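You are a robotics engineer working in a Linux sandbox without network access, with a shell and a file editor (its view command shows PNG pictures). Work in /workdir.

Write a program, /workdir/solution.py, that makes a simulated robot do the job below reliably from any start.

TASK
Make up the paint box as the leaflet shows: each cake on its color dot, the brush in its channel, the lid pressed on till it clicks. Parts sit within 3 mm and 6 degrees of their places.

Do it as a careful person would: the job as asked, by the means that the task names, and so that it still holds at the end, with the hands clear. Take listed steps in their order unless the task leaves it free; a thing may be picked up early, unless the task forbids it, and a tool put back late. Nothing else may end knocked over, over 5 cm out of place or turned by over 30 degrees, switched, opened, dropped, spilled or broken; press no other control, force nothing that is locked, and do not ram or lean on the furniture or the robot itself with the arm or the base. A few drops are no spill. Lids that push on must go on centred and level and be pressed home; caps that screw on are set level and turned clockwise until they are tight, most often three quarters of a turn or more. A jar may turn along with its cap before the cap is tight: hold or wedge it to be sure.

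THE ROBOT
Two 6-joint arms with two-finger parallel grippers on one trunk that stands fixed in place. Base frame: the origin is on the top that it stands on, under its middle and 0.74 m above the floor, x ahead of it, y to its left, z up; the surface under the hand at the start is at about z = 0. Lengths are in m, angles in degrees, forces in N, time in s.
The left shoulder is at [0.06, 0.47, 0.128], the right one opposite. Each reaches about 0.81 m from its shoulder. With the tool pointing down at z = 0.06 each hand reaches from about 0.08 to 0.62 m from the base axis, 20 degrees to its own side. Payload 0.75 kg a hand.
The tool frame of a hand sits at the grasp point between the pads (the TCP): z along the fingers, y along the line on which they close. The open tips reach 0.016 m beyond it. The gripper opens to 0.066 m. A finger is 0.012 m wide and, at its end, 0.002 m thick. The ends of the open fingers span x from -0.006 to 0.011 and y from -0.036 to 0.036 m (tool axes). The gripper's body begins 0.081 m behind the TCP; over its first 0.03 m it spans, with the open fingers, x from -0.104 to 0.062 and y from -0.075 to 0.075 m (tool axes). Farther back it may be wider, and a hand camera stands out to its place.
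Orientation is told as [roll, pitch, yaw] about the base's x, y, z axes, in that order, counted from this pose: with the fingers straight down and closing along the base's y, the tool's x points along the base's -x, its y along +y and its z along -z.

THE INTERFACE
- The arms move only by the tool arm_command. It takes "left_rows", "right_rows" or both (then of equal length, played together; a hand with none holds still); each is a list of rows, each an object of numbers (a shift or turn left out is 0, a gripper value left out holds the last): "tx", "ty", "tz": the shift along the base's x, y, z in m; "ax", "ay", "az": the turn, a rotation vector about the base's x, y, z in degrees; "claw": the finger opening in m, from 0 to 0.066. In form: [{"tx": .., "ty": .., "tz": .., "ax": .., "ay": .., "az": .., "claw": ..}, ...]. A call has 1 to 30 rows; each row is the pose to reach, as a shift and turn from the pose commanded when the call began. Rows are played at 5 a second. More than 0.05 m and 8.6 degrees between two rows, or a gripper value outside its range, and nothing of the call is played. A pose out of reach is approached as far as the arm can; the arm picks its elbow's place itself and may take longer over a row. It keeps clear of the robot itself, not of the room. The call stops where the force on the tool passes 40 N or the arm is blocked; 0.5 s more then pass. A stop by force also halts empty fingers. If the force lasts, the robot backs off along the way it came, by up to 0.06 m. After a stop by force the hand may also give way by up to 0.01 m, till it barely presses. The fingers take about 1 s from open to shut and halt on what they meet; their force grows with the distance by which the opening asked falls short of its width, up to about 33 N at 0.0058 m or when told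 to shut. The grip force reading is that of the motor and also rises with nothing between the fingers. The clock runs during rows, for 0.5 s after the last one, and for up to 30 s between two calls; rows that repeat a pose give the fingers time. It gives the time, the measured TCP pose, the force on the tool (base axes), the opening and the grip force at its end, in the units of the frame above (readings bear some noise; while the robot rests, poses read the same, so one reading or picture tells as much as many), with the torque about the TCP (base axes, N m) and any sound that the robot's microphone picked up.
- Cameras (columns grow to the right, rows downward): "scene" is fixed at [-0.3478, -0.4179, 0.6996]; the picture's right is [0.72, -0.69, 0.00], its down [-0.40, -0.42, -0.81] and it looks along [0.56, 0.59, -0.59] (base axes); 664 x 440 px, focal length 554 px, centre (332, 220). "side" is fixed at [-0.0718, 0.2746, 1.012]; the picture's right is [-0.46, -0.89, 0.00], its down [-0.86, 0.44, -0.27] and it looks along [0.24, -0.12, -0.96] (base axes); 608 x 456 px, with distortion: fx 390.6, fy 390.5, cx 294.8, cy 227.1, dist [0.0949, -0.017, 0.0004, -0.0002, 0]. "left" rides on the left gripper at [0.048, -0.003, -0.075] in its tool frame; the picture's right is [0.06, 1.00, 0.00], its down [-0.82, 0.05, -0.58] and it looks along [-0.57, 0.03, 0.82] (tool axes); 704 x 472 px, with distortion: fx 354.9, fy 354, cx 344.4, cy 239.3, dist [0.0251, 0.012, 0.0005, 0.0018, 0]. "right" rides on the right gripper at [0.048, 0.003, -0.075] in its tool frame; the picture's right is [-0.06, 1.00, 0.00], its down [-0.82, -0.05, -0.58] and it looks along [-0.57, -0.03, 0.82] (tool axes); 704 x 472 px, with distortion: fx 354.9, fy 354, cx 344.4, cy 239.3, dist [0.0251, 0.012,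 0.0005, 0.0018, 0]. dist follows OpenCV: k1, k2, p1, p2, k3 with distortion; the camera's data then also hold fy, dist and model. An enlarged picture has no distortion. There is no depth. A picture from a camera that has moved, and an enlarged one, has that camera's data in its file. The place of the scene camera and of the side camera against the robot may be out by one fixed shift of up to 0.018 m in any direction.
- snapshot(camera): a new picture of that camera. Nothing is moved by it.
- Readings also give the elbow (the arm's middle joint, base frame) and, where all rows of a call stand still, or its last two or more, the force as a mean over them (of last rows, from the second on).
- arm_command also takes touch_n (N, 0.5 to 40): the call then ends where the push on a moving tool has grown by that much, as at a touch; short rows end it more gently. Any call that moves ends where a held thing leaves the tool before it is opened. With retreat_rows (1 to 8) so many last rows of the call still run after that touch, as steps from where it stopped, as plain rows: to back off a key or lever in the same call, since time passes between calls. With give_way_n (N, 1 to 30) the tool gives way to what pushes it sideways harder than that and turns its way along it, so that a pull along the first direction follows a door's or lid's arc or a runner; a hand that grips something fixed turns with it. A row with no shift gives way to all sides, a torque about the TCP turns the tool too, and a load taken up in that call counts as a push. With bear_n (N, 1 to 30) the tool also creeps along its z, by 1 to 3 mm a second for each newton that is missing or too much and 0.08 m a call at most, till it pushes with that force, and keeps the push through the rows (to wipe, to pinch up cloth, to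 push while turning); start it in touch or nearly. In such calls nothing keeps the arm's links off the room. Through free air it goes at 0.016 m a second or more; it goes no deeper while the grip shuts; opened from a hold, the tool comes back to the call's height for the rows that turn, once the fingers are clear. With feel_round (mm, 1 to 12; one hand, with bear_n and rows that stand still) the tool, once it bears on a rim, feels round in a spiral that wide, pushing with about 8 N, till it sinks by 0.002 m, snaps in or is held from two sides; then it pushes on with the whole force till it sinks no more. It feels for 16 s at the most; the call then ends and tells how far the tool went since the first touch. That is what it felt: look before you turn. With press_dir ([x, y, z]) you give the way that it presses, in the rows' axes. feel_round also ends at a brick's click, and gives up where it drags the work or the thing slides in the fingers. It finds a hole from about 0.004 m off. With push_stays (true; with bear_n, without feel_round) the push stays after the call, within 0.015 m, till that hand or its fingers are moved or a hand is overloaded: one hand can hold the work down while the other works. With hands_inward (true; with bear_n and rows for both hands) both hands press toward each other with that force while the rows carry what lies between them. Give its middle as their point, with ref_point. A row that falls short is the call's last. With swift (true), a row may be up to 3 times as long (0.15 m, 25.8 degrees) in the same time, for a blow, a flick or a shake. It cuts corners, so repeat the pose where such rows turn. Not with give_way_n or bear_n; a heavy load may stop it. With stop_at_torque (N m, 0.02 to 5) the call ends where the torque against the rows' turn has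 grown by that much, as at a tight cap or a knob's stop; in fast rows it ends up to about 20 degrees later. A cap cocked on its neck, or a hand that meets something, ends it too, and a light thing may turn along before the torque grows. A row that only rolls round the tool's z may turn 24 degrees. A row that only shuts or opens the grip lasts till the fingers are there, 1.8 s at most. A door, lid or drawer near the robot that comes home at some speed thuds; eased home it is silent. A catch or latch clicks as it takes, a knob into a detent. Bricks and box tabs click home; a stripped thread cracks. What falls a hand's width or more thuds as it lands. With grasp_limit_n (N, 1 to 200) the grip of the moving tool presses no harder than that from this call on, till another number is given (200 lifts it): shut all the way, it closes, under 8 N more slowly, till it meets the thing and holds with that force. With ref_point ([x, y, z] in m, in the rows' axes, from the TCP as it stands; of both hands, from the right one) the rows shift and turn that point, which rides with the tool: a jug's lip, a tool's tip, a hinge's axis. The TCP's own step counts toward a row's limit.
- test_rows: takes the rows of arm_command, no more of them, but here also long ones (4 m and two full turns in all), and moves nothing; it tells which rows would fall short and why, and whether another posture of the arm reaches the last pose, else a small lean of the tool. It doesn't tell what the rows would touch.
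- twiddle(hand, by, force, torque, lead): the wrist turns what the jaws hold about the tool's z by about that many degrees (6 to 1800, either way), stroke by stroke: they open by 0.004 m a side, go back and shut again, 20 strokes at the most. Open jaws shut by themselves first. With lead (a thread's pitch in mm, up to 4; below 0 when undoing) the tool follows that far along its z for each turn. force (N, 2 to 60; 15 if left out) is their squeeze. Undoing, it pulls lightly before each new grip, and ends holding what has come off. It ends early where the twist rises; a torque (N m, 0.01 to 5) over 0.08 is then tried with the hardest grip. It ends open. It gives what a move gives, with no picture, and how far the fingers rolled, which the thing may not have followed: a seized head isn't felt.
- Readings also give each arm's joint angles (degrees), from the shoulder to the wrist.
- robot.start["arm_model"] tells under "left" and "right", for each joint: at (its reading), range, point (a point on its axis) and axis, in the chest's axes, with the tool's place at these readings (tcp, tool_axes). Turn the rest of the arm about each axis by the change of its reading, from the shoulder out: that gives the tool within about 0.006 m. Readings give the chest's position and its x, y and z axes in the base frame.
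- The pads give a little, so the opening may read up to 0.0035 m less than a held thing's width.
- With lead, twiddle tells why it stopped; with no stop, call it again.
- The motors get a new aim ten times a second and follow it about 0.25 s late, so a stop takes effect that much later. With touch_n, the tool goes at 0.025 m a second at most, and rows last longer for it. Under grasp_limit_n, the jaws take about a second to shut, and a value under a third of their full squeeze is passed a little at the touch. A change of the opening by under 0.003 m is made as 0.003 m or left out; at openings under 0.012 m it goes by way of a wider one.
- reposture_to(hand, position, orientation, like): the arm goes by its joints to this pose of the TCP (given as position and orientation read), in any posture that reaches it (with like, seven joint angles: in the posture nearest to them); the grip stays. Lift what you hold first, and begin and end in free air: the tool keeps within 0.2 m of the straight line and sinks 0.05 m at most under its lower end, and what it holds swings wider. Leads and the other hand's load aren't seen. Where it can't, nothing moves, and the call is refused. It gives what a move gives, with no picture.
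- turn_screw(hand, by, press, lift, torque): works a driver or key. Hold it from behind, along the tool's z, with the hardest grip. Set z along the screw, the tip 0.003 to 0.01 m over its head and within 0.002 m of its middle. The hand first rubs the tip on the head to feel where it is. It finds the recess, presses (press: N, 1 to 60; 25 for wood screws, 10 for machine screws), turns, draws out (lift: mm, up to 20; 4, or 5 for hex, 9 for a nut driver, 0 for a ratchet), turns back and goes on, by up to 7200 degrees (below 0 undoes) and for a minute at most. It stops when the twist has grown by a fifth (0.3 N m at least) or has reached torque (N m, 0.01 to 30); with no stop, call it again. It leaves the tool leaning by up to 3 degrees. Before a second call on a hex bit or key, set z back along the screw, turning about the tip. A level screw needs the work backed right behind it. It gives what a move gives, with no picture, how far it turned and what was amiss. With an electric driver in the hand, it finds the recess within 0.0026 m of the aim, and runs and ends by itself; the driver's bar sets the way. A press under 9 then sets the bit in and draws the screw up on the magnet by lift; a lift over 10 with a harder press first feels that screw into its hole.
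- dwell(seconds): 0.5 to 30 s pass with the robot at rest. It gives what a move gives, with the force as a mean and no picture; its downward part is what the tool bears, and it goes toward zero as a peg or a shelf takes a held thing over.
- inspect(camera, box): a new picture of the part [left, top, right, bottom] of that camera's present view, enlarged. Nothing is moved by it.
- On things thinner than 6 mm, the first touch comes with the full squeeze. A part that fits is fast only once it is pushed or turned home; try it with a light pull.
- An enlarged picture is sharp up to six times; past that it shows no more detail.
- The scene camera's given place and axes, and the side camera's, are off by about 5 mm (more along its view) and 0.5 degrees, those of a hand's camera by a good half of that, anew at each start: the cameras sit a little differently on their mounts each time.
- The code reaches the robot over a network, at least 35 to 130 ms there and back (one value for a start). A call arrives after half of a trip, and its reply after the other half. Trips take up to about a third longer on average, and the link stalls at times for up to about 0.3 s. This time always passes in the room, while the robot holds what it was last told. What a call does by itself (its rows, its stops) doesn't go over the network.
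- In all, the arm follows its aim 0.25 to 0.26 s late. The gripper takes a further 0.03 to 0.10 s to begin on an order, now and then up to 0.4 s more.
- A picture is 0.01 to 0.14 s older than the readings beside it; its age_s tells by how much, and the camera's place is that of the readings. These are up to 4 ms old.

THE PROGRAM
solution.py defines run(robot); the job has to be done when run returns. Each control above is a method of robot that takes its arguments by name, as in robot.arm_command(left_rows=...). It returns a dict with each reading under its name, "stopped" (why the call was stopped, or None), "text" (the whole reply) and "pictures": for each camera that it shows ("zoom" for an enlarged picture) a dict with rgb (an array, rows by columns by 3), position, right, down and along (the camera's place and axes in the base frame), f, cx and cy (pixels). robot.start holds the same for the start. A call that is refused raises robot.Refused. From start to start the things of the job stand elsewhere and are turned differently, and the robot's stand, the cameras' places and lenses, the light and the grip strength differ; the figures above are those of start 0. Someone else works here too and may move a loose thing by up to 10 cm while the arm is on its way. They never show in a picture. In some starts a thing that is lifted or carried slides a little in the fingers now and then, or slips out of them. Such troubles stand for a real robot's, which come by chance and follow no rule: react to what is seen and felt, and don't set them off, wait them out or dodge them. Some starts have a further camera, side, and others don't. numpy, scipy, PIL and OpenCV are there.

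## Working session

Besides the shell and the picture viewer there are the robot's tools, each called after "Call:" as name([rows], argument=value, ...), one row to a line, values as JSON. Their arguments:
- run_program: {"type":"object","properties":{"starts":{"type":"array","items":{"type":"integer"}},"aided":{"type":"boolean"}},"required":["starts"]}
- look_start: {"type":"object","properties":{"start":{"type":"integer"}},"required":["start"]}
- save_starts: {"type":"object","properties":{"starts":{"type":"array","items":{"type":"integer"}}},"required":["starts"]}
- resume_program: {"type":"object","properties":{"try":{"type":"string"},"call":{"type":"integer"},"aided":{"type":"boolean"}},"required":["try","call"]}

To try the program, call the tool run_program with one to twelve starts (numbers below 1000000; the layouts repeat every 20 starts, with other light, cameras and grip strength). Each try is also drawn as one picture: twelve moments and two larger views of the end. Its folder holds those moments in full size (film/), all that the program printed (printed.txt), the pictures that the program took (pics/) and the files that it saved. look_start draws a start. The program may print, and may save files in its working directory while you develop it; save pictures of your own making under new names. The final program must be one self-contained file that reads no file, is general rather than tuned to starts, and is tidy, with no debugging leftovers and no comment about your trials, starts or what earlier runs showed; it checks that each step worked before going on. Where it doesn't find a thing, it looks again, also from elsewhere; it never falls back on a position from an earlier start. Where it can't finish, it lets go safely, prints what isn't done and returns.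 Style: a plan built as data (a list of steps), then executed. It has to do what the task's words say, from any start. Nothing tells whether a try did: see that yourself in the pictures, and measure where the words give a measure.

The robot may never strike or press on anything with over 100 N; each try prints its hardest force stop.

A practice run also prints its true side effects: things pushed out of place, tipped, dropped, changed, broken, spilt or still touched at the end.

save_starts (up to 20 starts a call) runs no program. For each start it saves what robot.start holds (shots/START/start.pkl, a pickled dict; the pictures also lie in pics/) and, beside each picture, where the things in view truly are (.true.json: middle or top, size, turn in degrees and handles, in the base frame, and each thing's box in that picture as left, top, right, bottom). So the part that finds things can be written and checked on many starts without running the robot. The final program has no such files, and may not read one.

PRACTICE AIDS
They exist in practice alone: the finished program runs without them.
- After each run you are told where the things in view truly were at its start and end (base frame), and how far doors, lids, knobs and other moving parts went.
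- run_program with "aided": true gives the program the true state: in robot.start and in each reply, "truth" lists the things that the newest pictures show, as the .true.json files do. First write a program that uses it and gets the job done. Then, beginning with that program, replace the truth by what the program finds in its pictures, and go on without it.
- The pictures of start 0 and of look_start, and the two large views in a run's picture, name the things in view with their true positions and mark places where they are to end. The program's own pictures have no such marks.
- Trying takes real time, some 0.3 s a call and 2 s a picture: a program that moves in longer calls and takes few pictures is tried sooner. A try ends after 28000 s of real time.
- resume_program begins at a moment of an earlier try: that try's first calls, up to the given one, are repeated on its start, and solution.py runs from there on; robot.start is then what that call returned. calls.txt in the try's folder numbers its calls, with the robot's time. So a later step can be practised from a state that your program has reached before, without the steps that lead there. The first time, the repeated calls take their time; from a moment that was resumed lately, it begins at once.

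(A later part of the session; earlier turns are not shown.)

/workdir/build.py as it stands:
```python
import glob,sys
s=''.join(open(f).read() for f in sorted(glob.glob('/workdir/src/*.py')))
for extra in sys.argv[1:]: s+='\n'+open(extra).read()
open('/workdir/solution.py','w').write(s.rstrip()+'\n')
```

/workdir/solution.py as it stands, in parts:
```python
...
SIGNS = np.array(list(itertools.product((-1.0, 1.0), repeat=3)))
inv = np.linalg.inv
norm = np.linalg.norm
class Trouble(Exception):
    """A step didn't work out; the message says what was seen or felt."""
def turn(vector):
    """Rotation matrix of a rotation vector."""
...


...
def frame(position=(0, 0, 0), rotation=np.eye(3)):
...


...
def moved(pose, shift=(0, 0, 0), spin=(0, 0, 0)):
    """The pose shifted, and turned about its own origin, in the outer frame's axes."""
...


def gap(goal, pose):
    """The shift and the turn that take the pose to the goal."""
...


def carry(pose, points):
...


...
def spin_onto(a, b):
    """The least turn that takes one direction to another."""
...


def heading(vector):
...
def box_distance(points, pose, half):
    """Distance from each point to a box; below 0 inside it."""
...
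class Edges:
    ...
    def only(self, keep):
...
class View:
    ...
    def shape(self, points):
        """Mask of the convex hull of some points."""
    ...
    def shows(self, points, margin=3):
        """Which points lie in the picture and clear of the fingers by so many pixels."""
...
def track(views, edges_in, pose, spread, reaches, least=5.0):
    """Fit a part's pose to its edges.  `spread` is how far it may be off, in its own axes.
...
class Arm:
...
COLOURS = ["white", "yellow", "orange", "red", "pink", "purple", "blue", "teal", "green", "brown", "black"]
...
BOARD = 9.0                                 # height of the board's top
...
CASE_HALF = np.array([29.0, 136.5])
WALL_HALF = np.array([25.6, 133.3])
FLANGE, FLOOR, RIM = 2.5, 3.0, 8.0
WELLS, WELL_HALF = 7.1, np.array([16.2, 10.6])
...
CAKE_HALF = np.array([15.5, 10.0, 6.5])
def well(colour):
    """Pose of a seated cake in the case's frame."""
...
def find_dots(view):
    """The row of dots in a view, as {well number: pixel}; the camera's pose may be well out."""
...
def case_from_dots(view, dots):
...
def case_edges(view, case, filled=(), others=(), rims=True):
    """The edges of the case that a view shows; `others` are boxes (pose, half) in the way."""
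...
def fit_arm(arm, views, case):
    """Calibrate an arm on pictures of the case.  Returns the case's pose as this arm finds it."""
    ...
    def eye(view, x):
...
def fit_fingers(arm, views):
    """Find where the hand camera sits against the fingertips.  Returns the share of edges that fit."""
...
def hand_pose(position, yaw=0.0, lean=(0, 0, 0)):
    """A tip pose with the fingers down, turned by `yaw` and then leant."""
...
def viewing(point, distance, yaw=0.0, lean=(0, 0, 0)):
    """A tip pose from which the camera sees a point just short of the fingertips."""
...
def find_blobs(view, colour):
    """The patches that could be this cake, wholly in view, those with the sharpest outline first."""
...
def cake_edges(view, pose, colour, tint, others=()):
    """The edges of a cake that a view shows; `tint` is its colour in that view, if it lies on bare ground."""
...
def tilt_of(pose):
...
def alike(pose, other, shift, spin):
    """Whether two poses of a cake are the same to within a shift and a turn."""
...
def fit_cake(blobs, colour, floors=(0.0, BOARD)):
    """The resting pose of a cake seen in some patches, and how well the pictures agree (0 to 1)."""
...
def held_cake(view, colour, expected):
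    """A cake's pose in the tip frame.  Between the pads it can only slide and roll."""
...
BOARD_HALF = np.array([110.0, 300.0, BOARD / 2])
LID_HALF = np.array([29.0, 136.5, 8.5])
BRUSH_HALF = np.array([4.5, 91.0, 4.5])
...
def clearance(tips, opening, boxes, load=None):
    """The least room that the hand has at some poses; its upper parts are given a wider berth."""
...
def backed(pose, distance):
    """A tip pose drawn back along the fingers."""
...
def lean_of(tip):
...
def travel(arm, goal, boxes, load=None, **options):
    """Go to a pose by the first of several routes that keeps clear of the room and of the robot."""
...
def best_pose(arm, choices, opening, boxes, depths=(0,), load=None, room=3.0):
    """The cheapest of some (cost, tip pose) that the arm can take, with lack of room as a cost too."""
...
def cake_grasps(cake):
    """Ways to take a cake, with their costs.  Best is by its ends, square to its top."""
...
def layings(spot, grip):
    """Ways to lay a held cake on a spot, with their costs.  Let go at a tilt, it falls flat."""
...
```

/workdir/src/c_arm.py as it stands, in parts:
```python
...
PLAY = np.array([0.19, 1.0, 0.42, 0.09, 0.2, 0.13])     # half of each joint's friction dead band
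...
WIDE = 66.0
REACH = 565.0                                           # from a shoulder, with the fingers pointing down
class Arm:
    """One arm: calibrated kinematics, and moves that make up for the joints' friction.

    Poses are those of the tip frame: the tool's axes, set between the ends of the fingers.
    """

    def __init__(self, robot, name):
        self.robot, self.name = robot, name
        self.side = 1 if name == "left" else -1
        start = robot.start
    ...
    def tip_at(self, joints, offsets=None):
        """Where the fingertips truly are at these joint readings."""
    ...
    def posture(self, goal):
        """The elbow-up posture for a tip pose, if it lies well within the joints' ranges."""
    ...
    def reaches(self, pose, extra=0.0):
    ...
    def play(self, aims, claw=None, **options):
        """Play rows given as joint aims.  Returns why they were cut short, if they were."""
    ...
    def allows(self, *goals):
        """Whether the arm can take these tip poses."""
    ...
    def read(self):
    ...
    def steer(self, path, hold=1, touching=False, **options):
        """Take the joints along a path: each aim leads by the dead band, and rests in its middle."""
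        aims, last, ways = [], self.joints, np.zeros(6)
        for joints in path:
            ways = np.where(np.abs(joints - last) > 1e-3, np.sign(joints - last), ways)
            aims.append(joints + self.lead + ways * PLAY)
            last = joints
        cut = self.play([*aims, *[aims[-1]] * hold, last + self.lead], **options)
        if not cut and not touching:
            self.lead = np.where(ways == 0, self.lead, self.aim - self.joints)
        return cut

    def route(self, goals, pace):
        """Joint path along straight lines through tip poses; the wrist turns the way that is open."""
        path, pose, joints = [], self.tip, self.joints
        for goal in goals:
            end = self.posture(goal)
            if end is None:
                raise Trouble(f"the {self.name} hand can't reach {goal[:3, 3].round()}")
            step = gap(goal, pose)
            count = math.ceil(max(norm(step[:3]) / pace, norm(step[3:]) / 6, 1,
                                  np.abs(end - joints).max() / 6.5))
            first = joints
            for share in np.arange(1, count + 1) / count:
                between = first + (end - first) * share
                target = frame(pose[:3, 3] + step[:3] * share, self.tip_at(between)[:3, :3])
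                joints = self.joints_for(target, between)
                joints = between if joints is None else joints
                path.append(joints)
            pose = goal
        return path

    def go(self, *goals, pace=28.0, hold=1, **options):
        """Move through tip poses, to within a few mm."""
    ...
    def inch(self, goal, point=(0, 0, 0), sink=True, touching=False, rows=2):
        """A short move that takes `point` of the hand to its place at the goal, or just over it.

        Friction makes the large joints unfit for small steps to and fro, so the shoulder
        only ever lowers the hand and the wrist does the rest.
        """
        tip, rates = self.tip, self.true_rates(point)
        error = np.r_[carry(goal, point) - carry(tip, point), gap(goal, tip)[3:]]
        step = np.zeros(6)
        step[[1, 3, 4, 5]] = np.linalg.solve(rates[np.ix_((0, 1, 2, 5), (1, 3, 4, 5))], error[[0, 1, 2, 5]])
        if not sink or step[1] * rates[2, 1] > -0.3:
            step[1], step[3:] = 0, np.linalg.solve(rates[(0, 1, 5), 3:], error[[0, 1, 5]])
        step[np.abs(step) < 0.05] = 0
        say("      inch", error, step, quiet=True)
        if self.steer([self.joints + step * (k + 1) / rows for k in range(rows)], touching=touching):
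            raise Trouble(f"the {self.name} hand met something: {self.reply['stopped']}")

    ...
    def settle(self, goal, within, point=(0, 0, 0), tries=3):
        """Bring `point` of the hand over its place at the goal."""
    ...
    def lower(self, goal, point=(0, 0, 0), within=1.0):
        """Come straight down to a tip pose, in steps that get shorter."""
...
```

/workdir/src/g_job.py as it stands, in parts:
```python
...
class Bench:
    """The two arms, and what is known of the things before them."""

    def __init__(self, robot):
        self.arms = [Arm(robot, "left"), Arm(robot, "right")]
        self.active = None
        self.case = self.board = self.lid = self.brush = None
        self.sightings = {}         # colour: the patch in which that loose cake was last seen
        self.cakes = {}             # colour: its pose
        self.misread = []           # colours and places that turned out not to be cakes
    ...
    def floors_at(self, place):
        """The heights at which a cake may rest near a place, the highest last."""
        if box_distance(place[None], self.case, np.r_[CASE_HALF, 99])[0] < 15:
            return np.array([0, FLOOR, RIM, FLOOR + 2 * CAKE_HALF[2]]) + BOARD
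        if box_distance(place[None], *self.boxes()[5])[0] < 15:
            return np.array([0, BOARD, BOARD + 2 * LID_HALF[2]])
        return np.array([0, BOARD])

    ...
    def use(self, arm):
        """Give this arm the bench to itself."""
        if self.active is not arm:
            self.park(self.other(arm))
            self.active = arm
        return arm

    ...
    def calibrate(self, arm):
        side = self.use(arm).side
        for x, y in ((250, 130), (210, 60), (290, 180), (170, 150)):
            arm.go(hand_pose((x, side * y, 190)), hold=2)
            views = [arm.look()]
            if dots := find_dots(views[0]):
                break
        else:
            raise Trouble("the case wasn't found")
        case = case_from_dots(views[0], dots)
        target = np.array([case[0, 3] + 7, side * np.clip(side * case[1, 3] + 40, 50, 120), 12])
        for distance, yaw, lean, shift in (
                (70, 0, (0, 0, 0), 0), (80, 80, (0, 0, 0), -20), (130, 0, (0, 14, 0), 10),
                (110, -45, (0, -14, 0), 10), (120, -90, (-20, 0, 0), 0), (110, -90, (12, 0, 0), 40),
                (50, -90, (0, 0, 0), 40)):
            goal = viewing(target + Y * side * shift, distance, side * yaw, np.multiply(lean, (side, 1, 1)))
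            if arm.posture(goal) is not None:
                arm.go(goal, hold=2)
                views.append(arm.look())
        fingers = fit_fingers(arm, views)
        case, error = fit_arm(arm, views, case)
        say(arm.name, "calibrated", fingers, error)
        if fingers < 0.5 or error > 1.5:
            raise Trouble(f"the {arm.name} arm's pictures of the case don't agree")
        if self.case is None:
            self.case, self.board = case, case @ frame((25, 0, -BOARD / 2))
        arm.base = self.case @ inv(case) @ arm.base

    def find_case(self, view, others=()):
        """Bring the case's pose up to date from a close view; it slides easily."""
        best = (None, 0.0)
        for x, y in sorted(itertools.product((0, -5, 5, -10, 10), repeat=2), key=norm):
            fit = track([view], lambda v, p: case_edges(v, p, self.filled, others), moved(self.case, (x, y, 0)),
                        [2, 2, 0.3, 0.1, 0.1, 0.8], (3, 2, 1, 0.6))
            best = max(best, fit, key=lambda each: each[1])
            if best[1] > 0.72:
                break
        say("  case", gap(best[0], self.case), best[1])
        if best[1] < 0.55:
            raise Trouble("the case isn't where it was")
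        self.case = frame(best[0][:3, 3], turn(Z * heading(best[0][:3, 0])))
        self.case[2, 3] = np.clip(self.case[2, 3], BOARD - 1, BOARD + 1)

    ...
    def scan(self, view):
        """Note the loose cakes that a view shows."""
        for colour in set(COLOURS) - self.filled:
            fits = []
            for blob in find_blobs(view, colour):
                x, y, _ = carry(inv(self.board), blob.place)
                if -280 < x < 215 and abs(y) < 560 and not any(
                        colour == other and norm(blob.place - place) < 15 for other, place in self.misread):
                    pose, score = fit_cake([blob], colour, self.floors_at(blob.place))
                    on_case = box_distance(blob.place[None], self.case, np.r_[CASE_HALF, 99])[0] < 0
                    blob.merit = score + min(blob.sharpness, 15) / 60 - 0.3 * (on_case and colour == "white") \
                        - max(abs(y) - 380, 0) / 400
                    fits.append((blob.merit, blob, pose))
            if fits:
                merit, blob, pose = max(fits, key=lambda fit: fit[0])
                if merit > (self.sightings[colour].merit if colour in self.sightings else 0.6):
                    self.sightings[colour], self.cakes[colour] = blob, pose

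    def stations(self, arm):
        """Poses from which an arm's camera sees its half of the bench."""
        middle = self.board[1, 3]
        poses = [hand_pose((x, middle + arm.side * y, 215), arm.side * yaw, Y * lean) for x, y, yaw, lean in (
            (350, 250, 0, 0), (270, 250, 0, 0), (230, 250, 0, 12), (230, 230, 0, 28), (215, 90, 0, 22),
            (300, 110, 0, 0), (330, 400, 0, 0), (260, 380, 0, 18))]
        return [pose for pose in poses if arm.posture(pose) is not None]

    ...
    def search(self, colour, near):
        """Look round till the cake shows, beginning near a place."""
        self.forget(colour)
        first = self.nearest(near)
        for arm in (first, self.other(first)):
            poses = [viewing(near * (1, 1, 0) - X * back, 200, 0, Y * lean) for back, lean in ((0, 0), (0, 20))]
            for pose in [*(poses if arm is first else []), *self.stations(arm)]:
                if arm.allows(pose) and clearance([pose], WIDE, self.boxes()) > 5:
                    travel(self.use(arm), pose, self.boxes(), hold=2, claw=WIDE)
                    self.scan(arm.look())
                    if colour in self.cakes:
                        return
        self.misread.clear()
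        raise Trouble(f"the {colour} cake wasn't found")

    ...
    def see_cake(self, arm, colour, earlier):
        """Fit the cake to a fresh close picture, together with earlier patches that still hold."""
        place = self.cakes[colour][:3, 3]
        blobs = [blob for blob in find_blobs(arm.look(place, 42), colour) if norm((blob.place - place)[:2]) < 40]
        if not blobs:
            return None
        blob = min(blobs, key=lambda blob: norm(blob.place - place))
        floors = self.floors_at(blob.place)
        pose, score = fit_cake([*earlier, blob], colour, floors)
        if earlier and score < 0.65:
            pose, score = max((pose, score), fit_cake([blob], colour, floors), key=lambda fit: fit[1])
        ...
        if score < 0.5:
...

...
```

```bash
cd /workdir && mkdir -p old && cp src/g_job.py old/g_job_v1.py && rm src/g_job.py && cat > src/g_bench.py <<'EOF'
# ------------------------------------------------------------------ the bench

# Where the case, the brush and the lid are laid out on the board, and the brush's rests.
LAID_OUT = {"case": frame((-25, 0, BOARD / 2)), "brush": frame((-95, 0, 17.0)), "lid": frame((66, 0, 21.5))}
RESTS, REST_HALF = [frame((-95, y, 10.5)) for y in (-45, 45)], np.array([11.0, 5.0, 6.0])
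TO_LID_MIDDLE = frame(-Z * LID_HALF[2])


class Bench:
    """The two arms, and what is known of the things before them."""

    def __init__(self, robot):
        self.arms = {name: Arm(robot, name) for name in ("left", "right")}
        self.active = None          # the arm that is at work
        self.held = None            # the name of the part in its fingers, and its pose in the tip frame
        self.case = self.board = None
        self.parts = {}             # brush and lid: their poses
        self.cakes = {}             # the loose cakes' poses, by colour
        self.sightings = {}         # the patches in which they were last seen
        self.misread = []           # colours and places that turned out not to be cakes
        self.filled = set()         # the colours of the seated cakes

    # -- the room

    def part(self, name):
        return self.parts.get(name, self.board @ LAID_OUT[name])

    def boxes(self, *without):
        """Everything that the hand has to keep clear of, as poses and half sizes."""
        board = self.board
        boxes = {
            "table": (frame((0, 0, -500)), np.array([2000, 2000, 500.0])),
            "board": (board, BOARD_HALF),
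            "leaflet": (board @ frame((130, 0, -BOARD / 2), turn(Y * 26.5)) @ frame((200, 0, 0)),
                        np.array([200, 900, 400.0])),
            "clutter": (board @ frame((0, -640, 0)), np.array([300, 260, 52.0])),
            "case": (self.case, np.r_[WALL_HALF + 1, RIM]),
            "lid": (self.part("lid") @ TO_LID_MIDDLE, LID_HALF),
            "brush": (self.part("brush"), BRUSH_HALF),
            **{number: (board @ rest, REST_HALF) for number, rest in enumerate(RESTS)},
            **{name: (frame(arm.pivots[0] * (1, 1, 0)), np.array([90, 90, 50.0])) for name, arm in self.arms.items()},
            **{colour: (pose, CAKE_HALF) for colour, pose in self.cakes.items()},
            **{colour: (self.case @ well(colour), CAKE_HALF) for colour in self.filled},
        }
        return [box for name, box in boxes.items() if name not in without]

    def floors_at(self, place):
        """The heights at which a cake may rest near a place, the highest last."""
        if box_distance(place[None], self.case, np.r_[CASE_HALF, 99])[0] < 15:
            return np.array([0, FLOOR, RIM, FLOOR + 2 * CAKE_HALF[2]]) + BOARD
        if box_distance(place[None], self.part("lid"), LID_HALF + Z * 99)[0] < 15:
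            return np.array([0, BOARD, BOARD + 2 * LID_HALF[2]])
        return np.array([0, BOARD])

    def by_nearness(self, place):
        """Both arms, the one nearer to a place first."""
        return sorted(self.arms.values(), key=lambda arm: norm((place - arm.pivots[0])[:2]))

    def park(self, arm):
        goal = hand_pose((230, arm.side * 370, 200))
        if self.board is None:
            arm.go(goal)
        else:
            travel(arm, goal, self.boxes(), claw=WIDE)

    def use(self, arm):
        """Give this arm the bench to itself."""
        if self.active is not arm:
            for other in self.arms.values():
                if other is not arm:
                    self.park(other)
            self.active = arm
        return arm

    def view_from(self, arm, pose, points=None, margin=0.0):
        travel(self.use(arm), pose, self.boxes(), hold=2, claw=WIDE)
        return arm.look(points, margin)

    def overviews(self, place):
        """Views of a place from above, then of its surroundings, by either arm."""
        for shift in (0 * X, X * 60, X * -60, Y * 90, Y * -90):
            for arm in self.by_nearness(place):
                poses = (viewing(place + shift, distance, 0, Y * lean + X * -arm.side * roll)
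                         for distance in (130, 170) for lean in (0, -10, -20, 15) for roll in (0, 15))
                pose = next((pose for pose in poses if clearance([pose], WIDE, self.boxes()) > 8 and arm.allows(pose)), None)
                if pose is not None:
                    yield self.view_from(arm, pose)

    # -- the case, the brush and the lid

    def calibrate(self, name):
        """Find the case, and fit the arm's kinematics and its camera's seat to pictures of it."""
        arm = self.use(self.arms[name])
        side = arm.side
        for x, y in ((250, 130), (210, 60), (290, 180), (170, 150)):
            arm.go(hand_pose((x, side * y, 190)), hold=2)
            views = [arm.look()]
            if dots := find_dots(views[0]):
                break
        else:
            raise Trouble("the case wasn't found")
        case = case_from_dots(views[0], dots)
        target = np.array([case[0, 3] + 7, side * np.clip(side * case[1, 3] + 40, 50, 120), 12])
        for distance, yaw, lean, shift in (
                (70, 0, (0, 0, 0), 0), (80, 80, (0, 0, 0), -20), (130, 0, (0, 14, 0), 10),
                (110, -45, (0, -14, 0), 10), (120, -90, (-20, 0, 0), 0), (110, -90, (12, 0, 0), 40),
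                (50, -90, (0, 0, 0), 40)):
            goal = viewing(target + Y * side * shift, distance, side * yaw, np.multiply(lean, (side, 1, 1)))
            if arm.posture(goal) is not None:
                arm.go(goal, hold=2)
                views.append(arm.look())
        fingers = fit_fingers(arm, views)
        case, error = fit_arm(arm, views, case)
        say(arm.name, "calibrated", fingers, error)
        if fingers < 0.5 or error > 1.5:
            raise Trouble(f"the {arm.name} arm's pictures of the case don't agree")
        if self.case is None:
            self.case, self.board = case, case @ inv(LAID_OUT["case"])
        arm.base = self.case @ inv(case) @ arm.base

    def follow_case(self, view, others=()):
        """Bring the case's pose up to date from a view; it slides easily."""
        best = (None, 0.0)
        for x, y in sorted(itertools.product((0, -5, 5, -10, 10), repeat=2), key=norm):
            fit = track([view], lambda v, p: case_edges(v, p, self.filled, others), moved(self.case, (x, y, 0)),
                        [2, 2, 0.3, 0.1, 0.1, 0.8], (3, 2, 1, 0.6))
            best = max(best, fit, key=lambda each: each[1])
            if best[1] > 0.72:
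                break
        say("  case", gap(best[0], self.case), best[1])
        if best[1] < 0.55:
            raise Trouble("the case isn't where it was")
        self.case = frame(best[0][:3, 3], turn(Z * heading(best[0][:3, 0])))
        self.case[2, 3] = np.clip(self.case[2, 3], BOARD - 1, BOARD + 1)

    def find_part(self, name):
        """Look for the brush or the lid.  Returns the view in which it was found."""
        for view in self.overviews(self.part(name)[:3, 3]):
            pose, share = {"brush": spot_brush, "lid": spot_lid}[name](view)
            say("  find", name, None if pose is None else gap(pose, np.eye(4)), share)
            if share > 0.6:
                self.parts[name] = pose
                return view
        raise Trouble(f"the {name} wasn't found")

    # -- looking for cakes

    def scan(self, view):
        """Note the loose cakes that a view shows."""
        for colour in set(COLOURS) - self.filled:
            fits = []
            for blob in find_blobs(view, colour):
                x, y, _ = carry(inv(self.board), blob.place)
                if -280 < x < 215 and abs(y) < 560 and not any(
                        colour == other and norm(blob.place - place) < 15 for other, place in self.misread):
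                    pose, score = fit_cake([blob], colour, self.floors_at(blob.place))
                    on_case = box_distance(blob.place[None], self.case, np.r_[CASE_HALF, 99])[0] < 0
                    blob.merit = score + min(blob.sharpness, 15) / 60 - 0.3 * (on_case and colour == "white") \
                        - max(abs(y) - 380, 0) / 400
                    fits.append((blob.merit, blob, pose))
            if fits:
                merit, blob, pose = max(fits, key=lambda fit: fit[0])
                if merit > (self.sightings[colour].merit if colour in self.sightings else 0.6):
                    self.sightings[colour], self.cakes[colour] = blob, pose

    def stations(self, arm):
        """Poses from which an arm's camera sees its half of the bench."""
        middle = self.board[1, 3]
        poses = [hand_pose((x, middle + arm.side * y, 215), arm.side * yaw, Y * lean) for x, y, yaw, lean in (
            (350, 250, 0, 0), (270, 250, 0, 0), (230, 250, 0, 12), (230, 230, 0, 28), (215, 90, 0, 22),
            (300, 110, 0, 0), (330, 400, 0, 0), (260, 380, 0, 18))]
        return [pose for pose in poses if arm.posture(pose) is not None]

    def survey(self, name):
        arm = self.arms[name]
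        for pose in self.stations(arm)[:4]:
            self.scan(self.view_from(arm, pose))

    def search(self, colour, near):
        """Look round till the cake shows, beginning near a place."""
        self.forget(colour)
        arms = self.by_nearness(near)
        close = [viewing(near * (1, 1, 0), 200, 0, Y * lean) for lean in (0, 20)]
        for arm, poses in ((arms[0], close + self.stations(arms[0])), (arms[1], self.stations(arms[1]))):
            for pose in poses:
                if clearance([pose], WIDE, self.boxes()) > 5 and arm.allows(pose):
                    self.scan(self.view_from(arm, pose))
                    if colour in self.cakes:
                        return
        self.misread.clear()
        raise Trouble(f"the {colour} cake wasn't found")

    def forget(self, colour):
        self.sightings.pop(colour, None)
        self.cakes.pop(colour, None)

    def see_cake(self, arm, colour, earlier):
        """Fit the cake to a fresh close picture, together with earlier patches that still hold."""
        place = self.cakes[colour][:3, 3]
        blobs = [blob for blob in find_blobs(arm.look(place, 42), colour) if norm((blob.place - place)[:2]) < 40]
        if not blobs:
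            return None
        blob = min(blobs, key=lambda blob: norm(blob.place - place))
        floors = self.floors_at(blob.place)
        pose, score = fit_cake([*earlier, blob], colour, floors)
        if earlier and score < 0.65:
            pose, score = max((pose, score), fit_cake([blob], colour, floors), key=lambda fit: fit[1])
        say("  see", colour, pose[:3, 3], "tilt", tilt_of(pose), "score", score)
        if score < 0.5:
            return None
        self.cakes[colour] = pose
        return blob

    def is_seated(self, view, colour):
        """The share of a cake's top edges that a view shows just where they are with the cake in its well."""
        seat = self.case @ well(colour)
        others = [(self.case @ well(other), CAKE_HALF) for other in self.filled - {colour}]

        def edges(_, pose):
            found = cake_edges(view, pose, colour, None, others)
            return found.only(found.points[:, 2] > 0)

        pose, share = track([view], edges, seat, [1, 1, 0.2, 0.1, 0.1, 1.5], (1.5, 0.8, 0.5), 4)
        off = gap(inv(self.case) @ pose, well(colour))
        say("  SEATED?", colour, off, share)
        return share * (np.abs(off[:2]).max() < 1.3)


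EOF
cat > src/h_cakes.py <<'EOF'
# ------------------------------------------------------------------ placing the cakes

CARRY = 52.0            # height of the fingertips while a part is carried
SQUEEZE = 25            # N
TILT = (12.0, 8.0)      # of a cake as it goes into its well: about its length and about its width
INSET = 2.6             # of its low corner from the well's walls


def take(bench, name, grasp, width, spare, squeeze=SQUEEZE):
    """Come down on a part and close the fingers.  Returns the tip's pose as they closed."""
    arm = bench.active
    for rise in (0, 2, 4):
        arm.go(moved(grasp, Z * 15), claw=width + spare)
        arm.settle(grasp, 1.8)
        arm.lower(moved(grasp, Z * rise))
        arm.settle(grasp, 1.5, tries=2)
        say("  grasp off", gap(grasp, arm.tip), "lean", lean_of(grasp), "reach", norm((grasp[:3, 3] - arm.pivots[0])[:2]))
        if arm.off(grasp)[2] > -2.4:
            break
        arm.go(moved(grasp, Z * 32))
    tip = arm.tip
    opening = arm.grip(0, grasp_limit_n=squeeze)
    say("  held", opening)
    if not width - 4 < opening < width + 2.5:
        arm.grip(width + spare)
        raise Trouble(f"the fingers closed to {opening:.0f} mm on the {name}")
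    return tip


def pick_cake(bench, colour):
    """Look closely at a cake, take it and lift it."""
    arm, place = bench.active, bench.cakes[colour][:3, 3]
    choices = [((yaw / 180) ** 2 + (norm(lean) / 15) ** 2, viewing(place, 75, yaw, lean))
               for yaw in range(-150, 181, 30) for lean in ((0, 0, 0), Y * -15, Y * -25, Y * 15, X * 15, X * -15)]
    lookout = best_pose(arm, choices, WIDE, bench.boxes(colour), room=10)
    if lookout is None:
        raise Trouble(f"the {colour} cake is out of reach")
    travel(arm, lookout, bench.boxes(), hold=2, claw=WIDE)
    blob = bench.see_cake(arm, colour, [bench.sightings[colour]] if colour in bench.sightings else [])
    for _ in range(3):
        if blob is None:
            bench.misread.append((colour, place))
            bench.search(colour, place)
            raise Trouble(f"the {colour} cake wasn't at its place any more")
        cake = bench.cakes[colour]
        grasp = choose_grasp(bench, colour)
        travel(arm, backed(grasp, 38), bench.boxes(), hold=2)
        blob = bench.see_cake(arm, colour, [blob])
        if blob is not None and alike(cake, bench.cakes[colour], 4, 8):
            break
    else:
        raise Trouble(f"the pictures of the {colour} cake don't agree")
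    fresh = bench.cakes[colour]
    fresh = fresh @ frame(rotation=np.diag(np.sign(np.diag(cake[:3, :3].T @ fresh[:3, :3]))))
    grasp = fresh @ inv(cake) @ grasp
    axis = np.abs(grasp[:3, 1] @ fresh[:3, :3]).argmax()
    bench.sightings.pop(colour, None)
    grip = inv(take(bench, f"{colour} cake", grasp, 2 * CAKE_HALF[axis], 11)) @ fresh
    bench.held = colour, moved(grip, -Y * grip[1, 3], spin_onto(grip[:3, axis], Y * np.sign(grip[1, axis])))
    arm.go(backed(grasp, 12), moved(backed(grasp, 25), Z * max(CARRY - 20 - grasp[2, 3], 10)))
    check_grip(bench)


def choose_grasp(bench, colour):
    arm, cake = bench.active, bench.cakes[colour]
    present = arm.tip
    choices = [(cost + (norm(gap(pose, present)[3:]) / 400) ** 2, pose) for cost, pose in cake_grasps(cake)]
    grasp = best_pose(arm, choices, lambda pose: 2 * CAKE_HALF[np.abs(pose[:3, 1] @ cake[:3, :3]).argmax()] + 11,
                      bench.boxes(colour), (0, 15, 38), room=2.5)
    if grasp is None:
        raise Trouble(f"the {colour} cake can't be reached")
    return grasp


def check_grip(bench, view=None):
    """See how the held cake sits between the fingers."""
    arm, (colour, grip) = bench.active, bench.held
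    found, share = held_cake(view or arm.look(carry(arm.tip, grip[:3, 3]), 26), colour, grip)
    say("  grip", found[:3, 3], gap(found, grip), share)
    if arm.opening < 9 or share < 0.35:
        raise Trouble(f"the {colour} cake isn't seen between the fingers")
    bench.held = colour, found


def seat_pose(bench):
    """The tip pose that has the held cake seated in its well; None if this arm or grip won't do."""
    arm, (colour, grip) = bench.active, bench.held
    seat = bench.case @ well(colour)
    tips = [seat @ frame(rotation=np.diag(flip)) @ inv(grip)
            for flip in ((1, 1, 1), (-1, -1, 1), (1, -1, -1), (-1, 1, -1))]
    tip = max(tips, key=lambda tip: -2 * tip[2, 2] + arm.side * tip[1, 0])
    lowest = carry(inv(bench.case) @ tip, [(-5, 0, 0), (5, 0, 0)])[:, 2].min()
    if abs(grip[1, 0]) > 0.9 and lean_of(tip) < 20 and RIM - 2 < lowest < RIM + 5 and arm.reaches(seat):
        return tip
    return None


def set_down(bench):
    """Lay the held cake flat on a free part of the board, near the arm that is to seat it."""
    arm, (colour, grip) = bench.active, bench.held
    taker = bench.by_nearness((bench.case @ well(colour))[:3, 3])[0]
    things = bench.boxes(colour, "table", "board")
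    outline = np.array([*itertools.product((-23, 0, 23), (-10, 10), (0,))])
    by_ends = abs(grip[1, 0]) > 0.9 and abs(grip[2, 2]) > 0.9
    spots = []
    for x, y, yaw in itertools.product(range(-90, 91, 4), range(-280, 281, 10), (0, 90)):
        spot = bench.board @ frame((x, y, BOARD / 2 + CAKE_HALF[2]), turn(Z * yaw))
        if arm.reaches(spot) and not arm.reaches(spot, 260 - REACH):
            room = min(box_distance(carry(spot, outline), *box).min() for box in things)
            stretch = max(0, *(norm((spot[:3, 3] - each.pivots[0])[:2]) - 480 for each in (arm, taker)))
            if room > (3 if by_ends else 20):
                spots.append((9 / room + min(stretch / 60, 2) + 2 * (not taker.reaches(spot))
                              + norm(gap(spot, arm.tip)[:2]) / 900, spot))
    chosen, choices = [], []
    for cost, spot in sorted(spots, key=lambda each: each[0]):
        if len(chosen) < 5 and all(norm(gap(spot, other)[:2]) > 40 for other in chosen):
            chosen.append(spot)
            choices += [(cost + extra, tip) for extra, tip in layings(spot, grip)]
    boxes = bench.boxes(colour)
    tip = best_pose(arm, choices, arm.opening + 11, boxes, (0, 20, 38), room=2)
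    if tip is None:
        raise Trouble(f"there is no way to put the {colour} cake down")
    say("  set down", (tip @ grip)[:3, 3], "lean", lean_of(tip), "tilt", tilt_of(tip @ grip))
    travel(arm, moved(tip, Z * 36), boxes, carry(grip, SIGNS * CAKE_HALF))
    arm.go(moved(tip, Z * 22), hold=2)
    check_grip(bench)
    arm.lower(moved(tip, Z * -0.5))
    say("  down", arm.off(tip))
    let_go(bench, 11)
    arm.go(backed(tip, 15), backed(tip, 40))


def let_go(bench, spare):
    """Open the fingers, and note where that leaves the held part."""
    arm, (name, grip) = bench.active, bench.held
    (bench.cakes if name in COLOURS else bench.parts)[name] = arm.tip @ grip
    bench.held = None
    arm.grip(arm.opening + spare)


def seat_cake(bench):
    """Dip one corner of the held cake into its well, slide it home against the walls and let go."""
    arm, (colour, grip) = bench.active, bench.held
    seat = well(colour)
    drift = gap(bench.case, bench.board @ LAID_OUT["case"])
    toward = np.array([1 if drift[0] < -2 else -1, arm.side])
    low = np.r_[toward, -1] * CAKE_HALF
    tilt = turn(Y * toward[0] * TILT[1]) @ turn(X * -toward[1] * TILT[0])

    def dipped(inset, height):
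        """The tip pose with the cake's low corner so far inside the well's corner and over the rim."""
        corner = np.r_[seat[:2, 3] + toward * (WELL_HALF - inset), RIM + height]
        return bench.case @ frame(corner, tilt) @ frame(-low) @ inv(bench.case @ seat) @ level

    def state():
        """The low corner's two insets and its height."""
        corner = carry(inv(bench.case) @ arm.tip, point)
        return np.r_[WELL_HALF - toward * (corner[:2] - seat[:2, 3]), corner[2] - RIM]

    def look():
        return arm.look(carry(bench.case, seat[:3, 3] - X * 7), 48)

    level = seat_pose(bench)
    travel(arm, dipped(INSET, 30), bench.boxes(colour), carry(grip, SIGNS * CAKE_HALF))
    for _ in range(3):
        arm.go(dipped(INSET, 15), hold=2)
        view = look()
        check_grip(bench, view)
        bench.follow_case(view, [(view.tip @ bench.held[1], CAKE_HALF)])
        level = seat_pose(bench)
        if level is None:
            return
        point = carry(inv(level) @ bench.case @ seat, low)
        say("  hover", toward, state())
        arm.settle(dipped(INSET, 0), 1.5, point, 2)
        arm.inch(dipped(INSET, 4), point)
        arm.settle(dipped(INSET, 0), 0.9, point)
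        say("  near", state())
        for depth in (4, 4.5, 6):
            arm.inch(dipped(INSET, -depth), point, touching=True, rows=3)
            say("  dipped", state(), arm.reply[arm.name + "_wrist_force"])
            if state()[2] < -2:
                break
        if state()[2] < -2:
            beyond = np.array([0.7, 0.7])
            for _ in range(5):
                arm.inch(dipped(-beyond, 0), point, sink=False, touching=True)
                say("  slid", state(), arm.reply[arm.name + "_wrist_force"])
                if state()[:2].max() < 0.3:
                    break
                beyond = np.where(state()[:2] < 0.3, 0.3 - state()[:2], beyond + 0.5 + np.minimum(state()[:2], 1.5))
            if state()[2] > -4.5:
                arm.inch(dipped(np.minimum(state()[:2], 0) - 0.3, -5.5), point, touching=True)
                say("  sunk", state(), arm.reply[arm.name + "_wrist_force"])
            if state()[:2].max() < 1:
                break
        arm.go(moved(arm.tip, Z * 12), dipped(INSET, 28))
    else:
        return
    let_go(bench, 10)
    arm.go(moved(arm.tip, Z * 14), dipped(INSET, 32), hold=2)
    view = look()
    bench.follow_case(view, [(bench.case @ seat, CAKE_HALF + 2)])
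    bench.cakes[colour] = bench.case @ seat
    if bench.is_seated(view, colour) > 0.8:
        bench.filled.add(colour)
        bench.forget(colour)


def place_cake(bench, colour):
    """Bring a cake into its well, by way of the board if it needs another grip or the other arm."""
    for _ in range(6):
        if colour in bench.filled:
            return
        if colour not in bench.cakes:
            bench.search(colour, bench.case[:3, 3])
        arm = bench.by_nearness((bench.case @ well(colour))[:3, 3])[0]
        if not arm.reaches(bench.cakes[colour]):
            arm = bench.by_nearness(bench.cakes[colour][:3, 3])[0]
        say(colour, arm.name, bench.cakes[colour][:3, 3])
        bench.use(arm)
        pick_cake(bench, colour)
        if seat_pose(bench) is not None:
            seat_cake(bench)
        if bench.held:
            set_down(bench)
    if colour not in bench.filled:
        raise Trouble(f"the {colour} cake won't go into its well")


EOF
python3 - <<'EOF'
import re
s=open('/workdir/src/c_arm.py').read()
old=s[s.index("        aims, last, ways = [], self.joints, np.zeros(6)"):s.index("    def route(")]
new='''        aims, last, ways = [], self.joints, np.zeros(6)
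        for joints in path:
            ways = np.where(np.abs(joints - last) > 1e-3, np.sign(joints - last), ways)
            aims.append(np.where(ways == 0, self.aim, joints + self.lead + ways * PLAY))
            last = joints
        cut = self.play([*aims, *[aims[-1]] * hold, aims[-1] - ways * PLAY], **options)
        if not cut and not touching:
            self.lead = np.where(ways == 0, self.lead, self.aim - self.joints)
        return cut

'''
s=s.replace(old,new)
s=s.replace('''        say("      inch", error, step, quiet=True)\n''','')
open('/workdir/src/c_arm.py','w').write(s)
EOF
cat > dev.py <<'EOF'
import pickle,time,traceback,base64
np.set_printoptions(precision=2,suppress=True,linewidth=200)
LOG=[]; TAG=['']; LINES=[]; SPY=[None]; MOVES=[]
def fmt(a):
    if isinstance(a,(float,np.floating)): return '%.2f'%a
    if isinstance(a,(np.ndarray,list,tuple)) and len(a) and not isinstance(a[0],str): return '['+' '.join('%.2f'%x for x in np.ravel(a))+']'
    return str(a)
def say(*a,quiet=False):
    LINES.append('%4d|%3d '%(SPY[0].n,len(LOG)-1)+' '.join(fmt(x) for x in a))
class Spy:
    def __init__(s,robot): s.r=robot; s.start=robot.start; s.Refused=robot.Refused; s.n=0; s.truth=robot.start.get('truth'); SPY[0]=s; s.time=0
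    def __getattr__(s,name):
        def f(**kw):
            s.n+=1; r=getattr(s.r,name)(**kw)
            if 'truth' in r: s.truth=r['truth']
            s.time=r.get('time',s.time)
            if name in('arm_command','test_rows','dwell'):
                extra=[l for l in r['text'].split('\n') if not l.startswith(('time','left_','right_','chest','left joints','right joints','every row is in'))]
                if extra: say('   [%s]'%name,' | '.join(extra)[:260 if name!='test_rows' else 110])
            if name=='inspect': s.pic={k:v for k,v in r['pictures']['zoom'].items() if k!='rgb'}
            return r
        return f
_look=Arm.look
def look(self,*a,**k):
    v=_look(self,*a,**k); v.n=self.robot.n
    LOG.append(dict(n=self.robot.n,h=self.name,tag=TAG[0],pic=self.robot.pic,joints=v.joints,eye=v.eye,tip=v.tip,opening=v.opening,truth=self.robot.truth,state=STATE[0]())); return v
STATE=[lambda:None]
Arm.look=look
_steer=Arm.steer
def steer(self,path,**k):
    m=dict(h=self.name,q0=self.joints.copy(),aim0=self.aim.copy(),lead0=self.lead.copy(),path=np.array(path),k=k,tip0=self.tip)
    r=_steer(self,path,**k)
    MOVES.append(dict(m,n=self.robot.n,q1=self.joints.copy(),aim1=self.aim.copy(),cut=r,tip1=self.tip,want=self.tip_at(path[-1]),force=self.reply[self.name+'_wrist_force'])); return r
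Arm.steer=steer
def dump(robot,b):
    st={k:v for k,v in robot.start.items()}
    st['pictures']={c:{**p,'rgb':np.zeros((p['rgb'].shape[0],p['rgb'].shape[1],0),np.uint8)} for c,p in st['pictures'].items()}
    pickle.dump(dict(start=st,log=LOG,cal=cal_of(b),moves=MOVES,saved=SAVED),open('log.pkl','wb'))
    say('END time',robot.time)
    open('log.txt','w').write('\n'.join(LINES)+'\n')
SAVED={}
def save(b):
    SAVED[SPY[0].n]=pickle.dumps(dict(arms={n:{k:v for k,v in a.__dict__.items() if k not in('robot','reply')} for n,a in b.arms.items()},
        active=b.active and b.active.name,rest={k:v for k,v in b.__dict__.items() if k not in('arms','active','sightings')}))
    say('SAVED')
def restore(robot,blob):
    d=pickle.loads(base64.b64decode(blob)); b=Bench.__new__(Bench); b.__dict__.update(d['rest']); b.sightings={}; b.arms={}
    for n,v in d['arms'].items():
        a=Arm.__new__(Arm); a.__dict__.update(v); a.robot=robot; a.reply=robot.start; b.arms[n]=a
    b.active=b.arms.get(d['active']); return b
def watch(b):
    STATE[0]=lambda:dict(case=b.case,board=b.board,parts=dict(b.parts),held=b.held,cakes=dict(b.cakes),filled=set(b.filled))
def cal_of(b): return {a.name:(a.mount,a.offsets,b.case,a.base) for a in b.arms.values()}
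EOF
cat > x2.py <<'EOF'
def run(robot):
    robot=Spy(robot); b=Bench(robot); watch(b)
    try:
        for name in b.arms:
            b.calibrate(name); b.survey(name)
        b.find_part('brush'); b.find_part('lid')
        say('found',sorted(b.cakes))
        for c in [COLOURS[k] for k in (0,1,2,3,10,9,8,7,6,5,4)]:
          for k in range(3):
            try: place_cake(b,c); break
            except Trouble as t:
                say('TROUBLE',t); b.held=None; b.active.grip(WIDE); b.active.go(moved(b.active.tip,Z*30))
        b.park(b.active); save(b)
    except Exception: say(traceback.format_exc()); print(traceback.format_exc()[-600:])
    finally: dump(robot,b)
EOF
python3 build.py dev.py x2.py && python3 -c "import ast;ast.parse(open('/workdir/solution.py').read())"
```

```text
(no output)
```

Call:
run_program(starts=[22,20,27], aided=true)

```text
start 22: the program ran to its end; ended at 798 s after 686 calls; force stops 0; side effects: none; picture: runs/018_start22/film.png
truly, at the start (base frame, m): paint cake middle [0.268, 0.348, 0.007], turned 148.0 degrees; paint cake middle [0.216, -0.242, 0.016], turned 11.0 degrees; paint cake middle [0.316, 0.187, 0.016], turned -174.0 degrees; paint cake middle [0.274, -0.31, 0.016], turned -149.0 degrees; paint cake middle [0.388, -0.3, 0.016], turned 145.0 degrees; paint cake middle [0.201, 0.178, 0.016], turned -48.0 degrees; paint cake middle [0.172, -0.295, 0.01], turned 21.0 degrees; paint cake middle [0.417, 0.258, 0.012], turned -92.0 degrees; paint cake middle [0.343, -0.282, 0.016], turned 155.0 degrees; paint cake middle [0.355, 0.155, 0.016], turned 175.0 degrees; paint cake middle [0.347, 0.287, 0.007], turned 120.0 degrees; paint brush middle [0.202, -0.03, 0.022], turned -90.0 degrees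; paint case lid middle [0.363, -0.03, 0.018], turned -90.0 degrees; paint kit board middle [0.297, -0.03, 0.011], turned -90.0 degrees; paint case middle [0.272, -0.03, 0.013], turned -90.0 degrees; paint box leaflet middle [0.567, -0.111, 0.133], turned -103.0 degrees
truly, at the end (base frame, m): paint cake middle [0.277, 0.068, 0.019], turned 90.0 degrees; paint cake middle [0.277, 0.043, 0.019], turned -90.0 degrees; paint cake middle [0.277, 0.019, 0.019], turned 90.0 degrees; paint cake middle [0.277, -0.004, 0.019], turned -90.0 degrees; paint cake middle [0.278, -0.029, 0.019], turned 90.0 degrees; paint cake middle [0.277, -0.053, 0.019], turned 89.0 degrees; paint cake middle [0.277, -0.077, 0.019], turned 90.0 degrees; paint cake middle [0.277, -0.1, 0.019], turned 90.0 degrees; paint cake middle [0.277, -0.125, 0.019], turned -90.0 degrees; paint cake middle [0.277, -0.149, 0.019], turned -90.0 degrees; paint cake middle [0.277, -0.172, 0.019], turned 90.0 degrees; paint brush middle [0.202, -0.03, 0.022], turned -90.0 degrees; paint case lid middle [0.363, -0.03, 0.018], turned -90.0 degrees; day cup middle [0.28, -0.403, 0.015], turned -90.0 degrees; day cup middle [0.21, -0.424, 0.015], turned -90.0 degrees; timer battery middle [0.36, -0.417, 0.029], turned -90.0 degrees

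start 20: the program ran to its end; ended at 852 s after 815 calls; force stops 0; side effects: none; picture: runs/018_start20/film.png
truly, at the start (base frame, m): paint cake middle [0.091, 0.337, 0.007], turned -145.0 degrees; paint cake middle [0.27, -0.166, 0.016], turned 0.0 degrees; paint cake middle [0.278, 0.285, 0.016], turned 56.0 degrees; paint cake middle [0.405, -0.245, 0.011], turned -31.0 degrees; paint cake middle [0.401, -0.189, 0.016], turned 3.0 degrees; paint cake middle [0.2, 0.255, 0.016], turned -142.0 degrees; paint cake middle [0.281, -0.243, 0.011], turned -53.0 degrees; paint cake middle [0.362, 0.26, 0.016], turned -86.0 degrees; paint cake middle [0.242, -0.116, 0.016], turned 61.0 degrees; paint cake middle [0.384, 0.383, 0.007], turned -98.0 degrees; paint cake middle [0.397, 0.306, 0.016], turned 51.0 degrees; paint brush middle [0.202, 0.07, 0.022], turned -90.0 degrees; paint case lid middle [0.363, 0.07, 0.018], turned -90.0 degrees; paint case middle [0.272, 0.07, 0.013], turned -90.0 degrees; paint kit board middle [0.297, 0.07, 0.011], turned -90.0 degrees; timer battery middle [0.36, -0.317, 0.029], turned -90.0 degrees
truly, at the end (base frame, m): paint cake middle [0.091, 0.337, 0.007], turned -145.0 degrees; paint cake middle [0.28, 0.179, 0.019], turned -90.0 degrees; paint cake middle [0.28, 0.155, 0.019], turned -90.0 degrees; paint cake middle [0.28, 0.131, 0.019], turned 90.0 degrees; paint cake middle [0.281, 0.107, 0.019], turned -90.0 degrees; paint cake middle [0.281, 0.084, 0.019], turned 90.0 degrees; paint cake middle [0.28, 0.059, 0.019], turned 90.0 degrees; paint cake middle [0.281, 0.035, 0.019], turned -90.0 degrees; paint cake middle [0.281, 0.011, 0.019], turned 90.0 degrees; paint cake middle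 [0.281, -0.013, 0.019], turned -90.0 degrees; paint cake middle [0.281, -0.037, 0.019], turned 90.0 degrees; paint brush middle [0.202, 0.07, 0.022], turned -90.0 degrees; paint case lid middle [0.363, 0.07, 0.018], turned -90.0 degrees; day cup middle [0.21, -0.397, 0.015], turned -90.0 degrees; day cup middle [0.28, -0.375, 0.015], turned -90.0 degrees; day cup middle [0.21, -0.324, 0.015], turned -90.0 degrees

start 27: the program ran to its end; ended at 913 s after 831 calls; force stops 0; side effects: none; picture: runs/018_start27/film.png
truly, at the start (base frame, m): paint cake middle [0.198, 0.314, 0.016], turned 153.0 degrees; paint cake middle [0.362, -0.17, 0.016], turned -89.0 degrees; paint cake middle [0.381, 0.252, 0.016], turned 59.0 degrees; paint cake middle [0.214, -0.138, 0.016], turned 16.0 degrees; paint cake middle [0.246, -0.236, 0.016], turned -119.0 degrees; paint cake middle [0.292, 0.27, 0.016], turned -87.0 degrees; paint cake middle [0.276, -0.289, 0.012], turned -18.0 degrees; paint cake middle [0.286, 0.337, 0.01], turned 179.0 degrees; paint cake middle [0.188, -0.294, 0.011], turned 118.0 degrees; paint cake middle [0.3, 0.208, 0.016], turned 121.0 degrees; paint cake middle [0.211, 0.172, 0.016], turned 74.0 degrees; paint brush middle [0.202, 0.02, 0.022], turned -90.0 degrees; paint case lid middle [0.363, 0.02, 0.018], turned -90.0 degrees; paint case middle [0.272, 0.02, 0.013], turned -90.0 degrees; paint kit board middle [0.297, 0.02, 0.011], turned -90.0 degrees; paint box leaflet middle [0.547, 0.022, 0.133], turned -96.0 degrees
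truly, at the end (base frame, m): paint cake middle [0.281, 0.126, 0.019], turned 89.0 degrees; paint cake middle [0.28, 0.102, 0.019], turned -91.0 degrees; paint cake middle [0.28, 0.078, 0.019], turned 89.0 degrees; paint cake middle [0.216, -0.009, 0.025], turned 85.0 degrees; paint cake middle [0.279, 0.03, 0.019], turned -92.0 degrees; paint cake middle [0.279, 0.006, 0.019], turned -92.0 degrees; paint cake middle [0.278, -0.018, 0.019], turned -91.0 degrees; paint cake middle [0.277, -0.042, 0.019], turned 89.0 degrees; paint cake middle [0.277, -0.066, 0.019], turned -91.0 degrees; paint cake middle [0.276, -0.09, 0.019], turned -91.0 degrees; paint cake middle [0.276, -0.114, 0.019], turned -91.0 degrees; paint brush middle [0.2, 0.016, 0.022], turned -90.0 degrees; paint case lid middle [0.363, 0.02, 0.018], turned -90.0 degrees; day cup middle [0.21, -0.374, 0.015], turned -90.0 degrees; day cup middle [0.28, -0.353, 0.015], turned -90.0 degrees; day cup middle [0.28, -0.425, 0.015], turned -90.0 degrees
```

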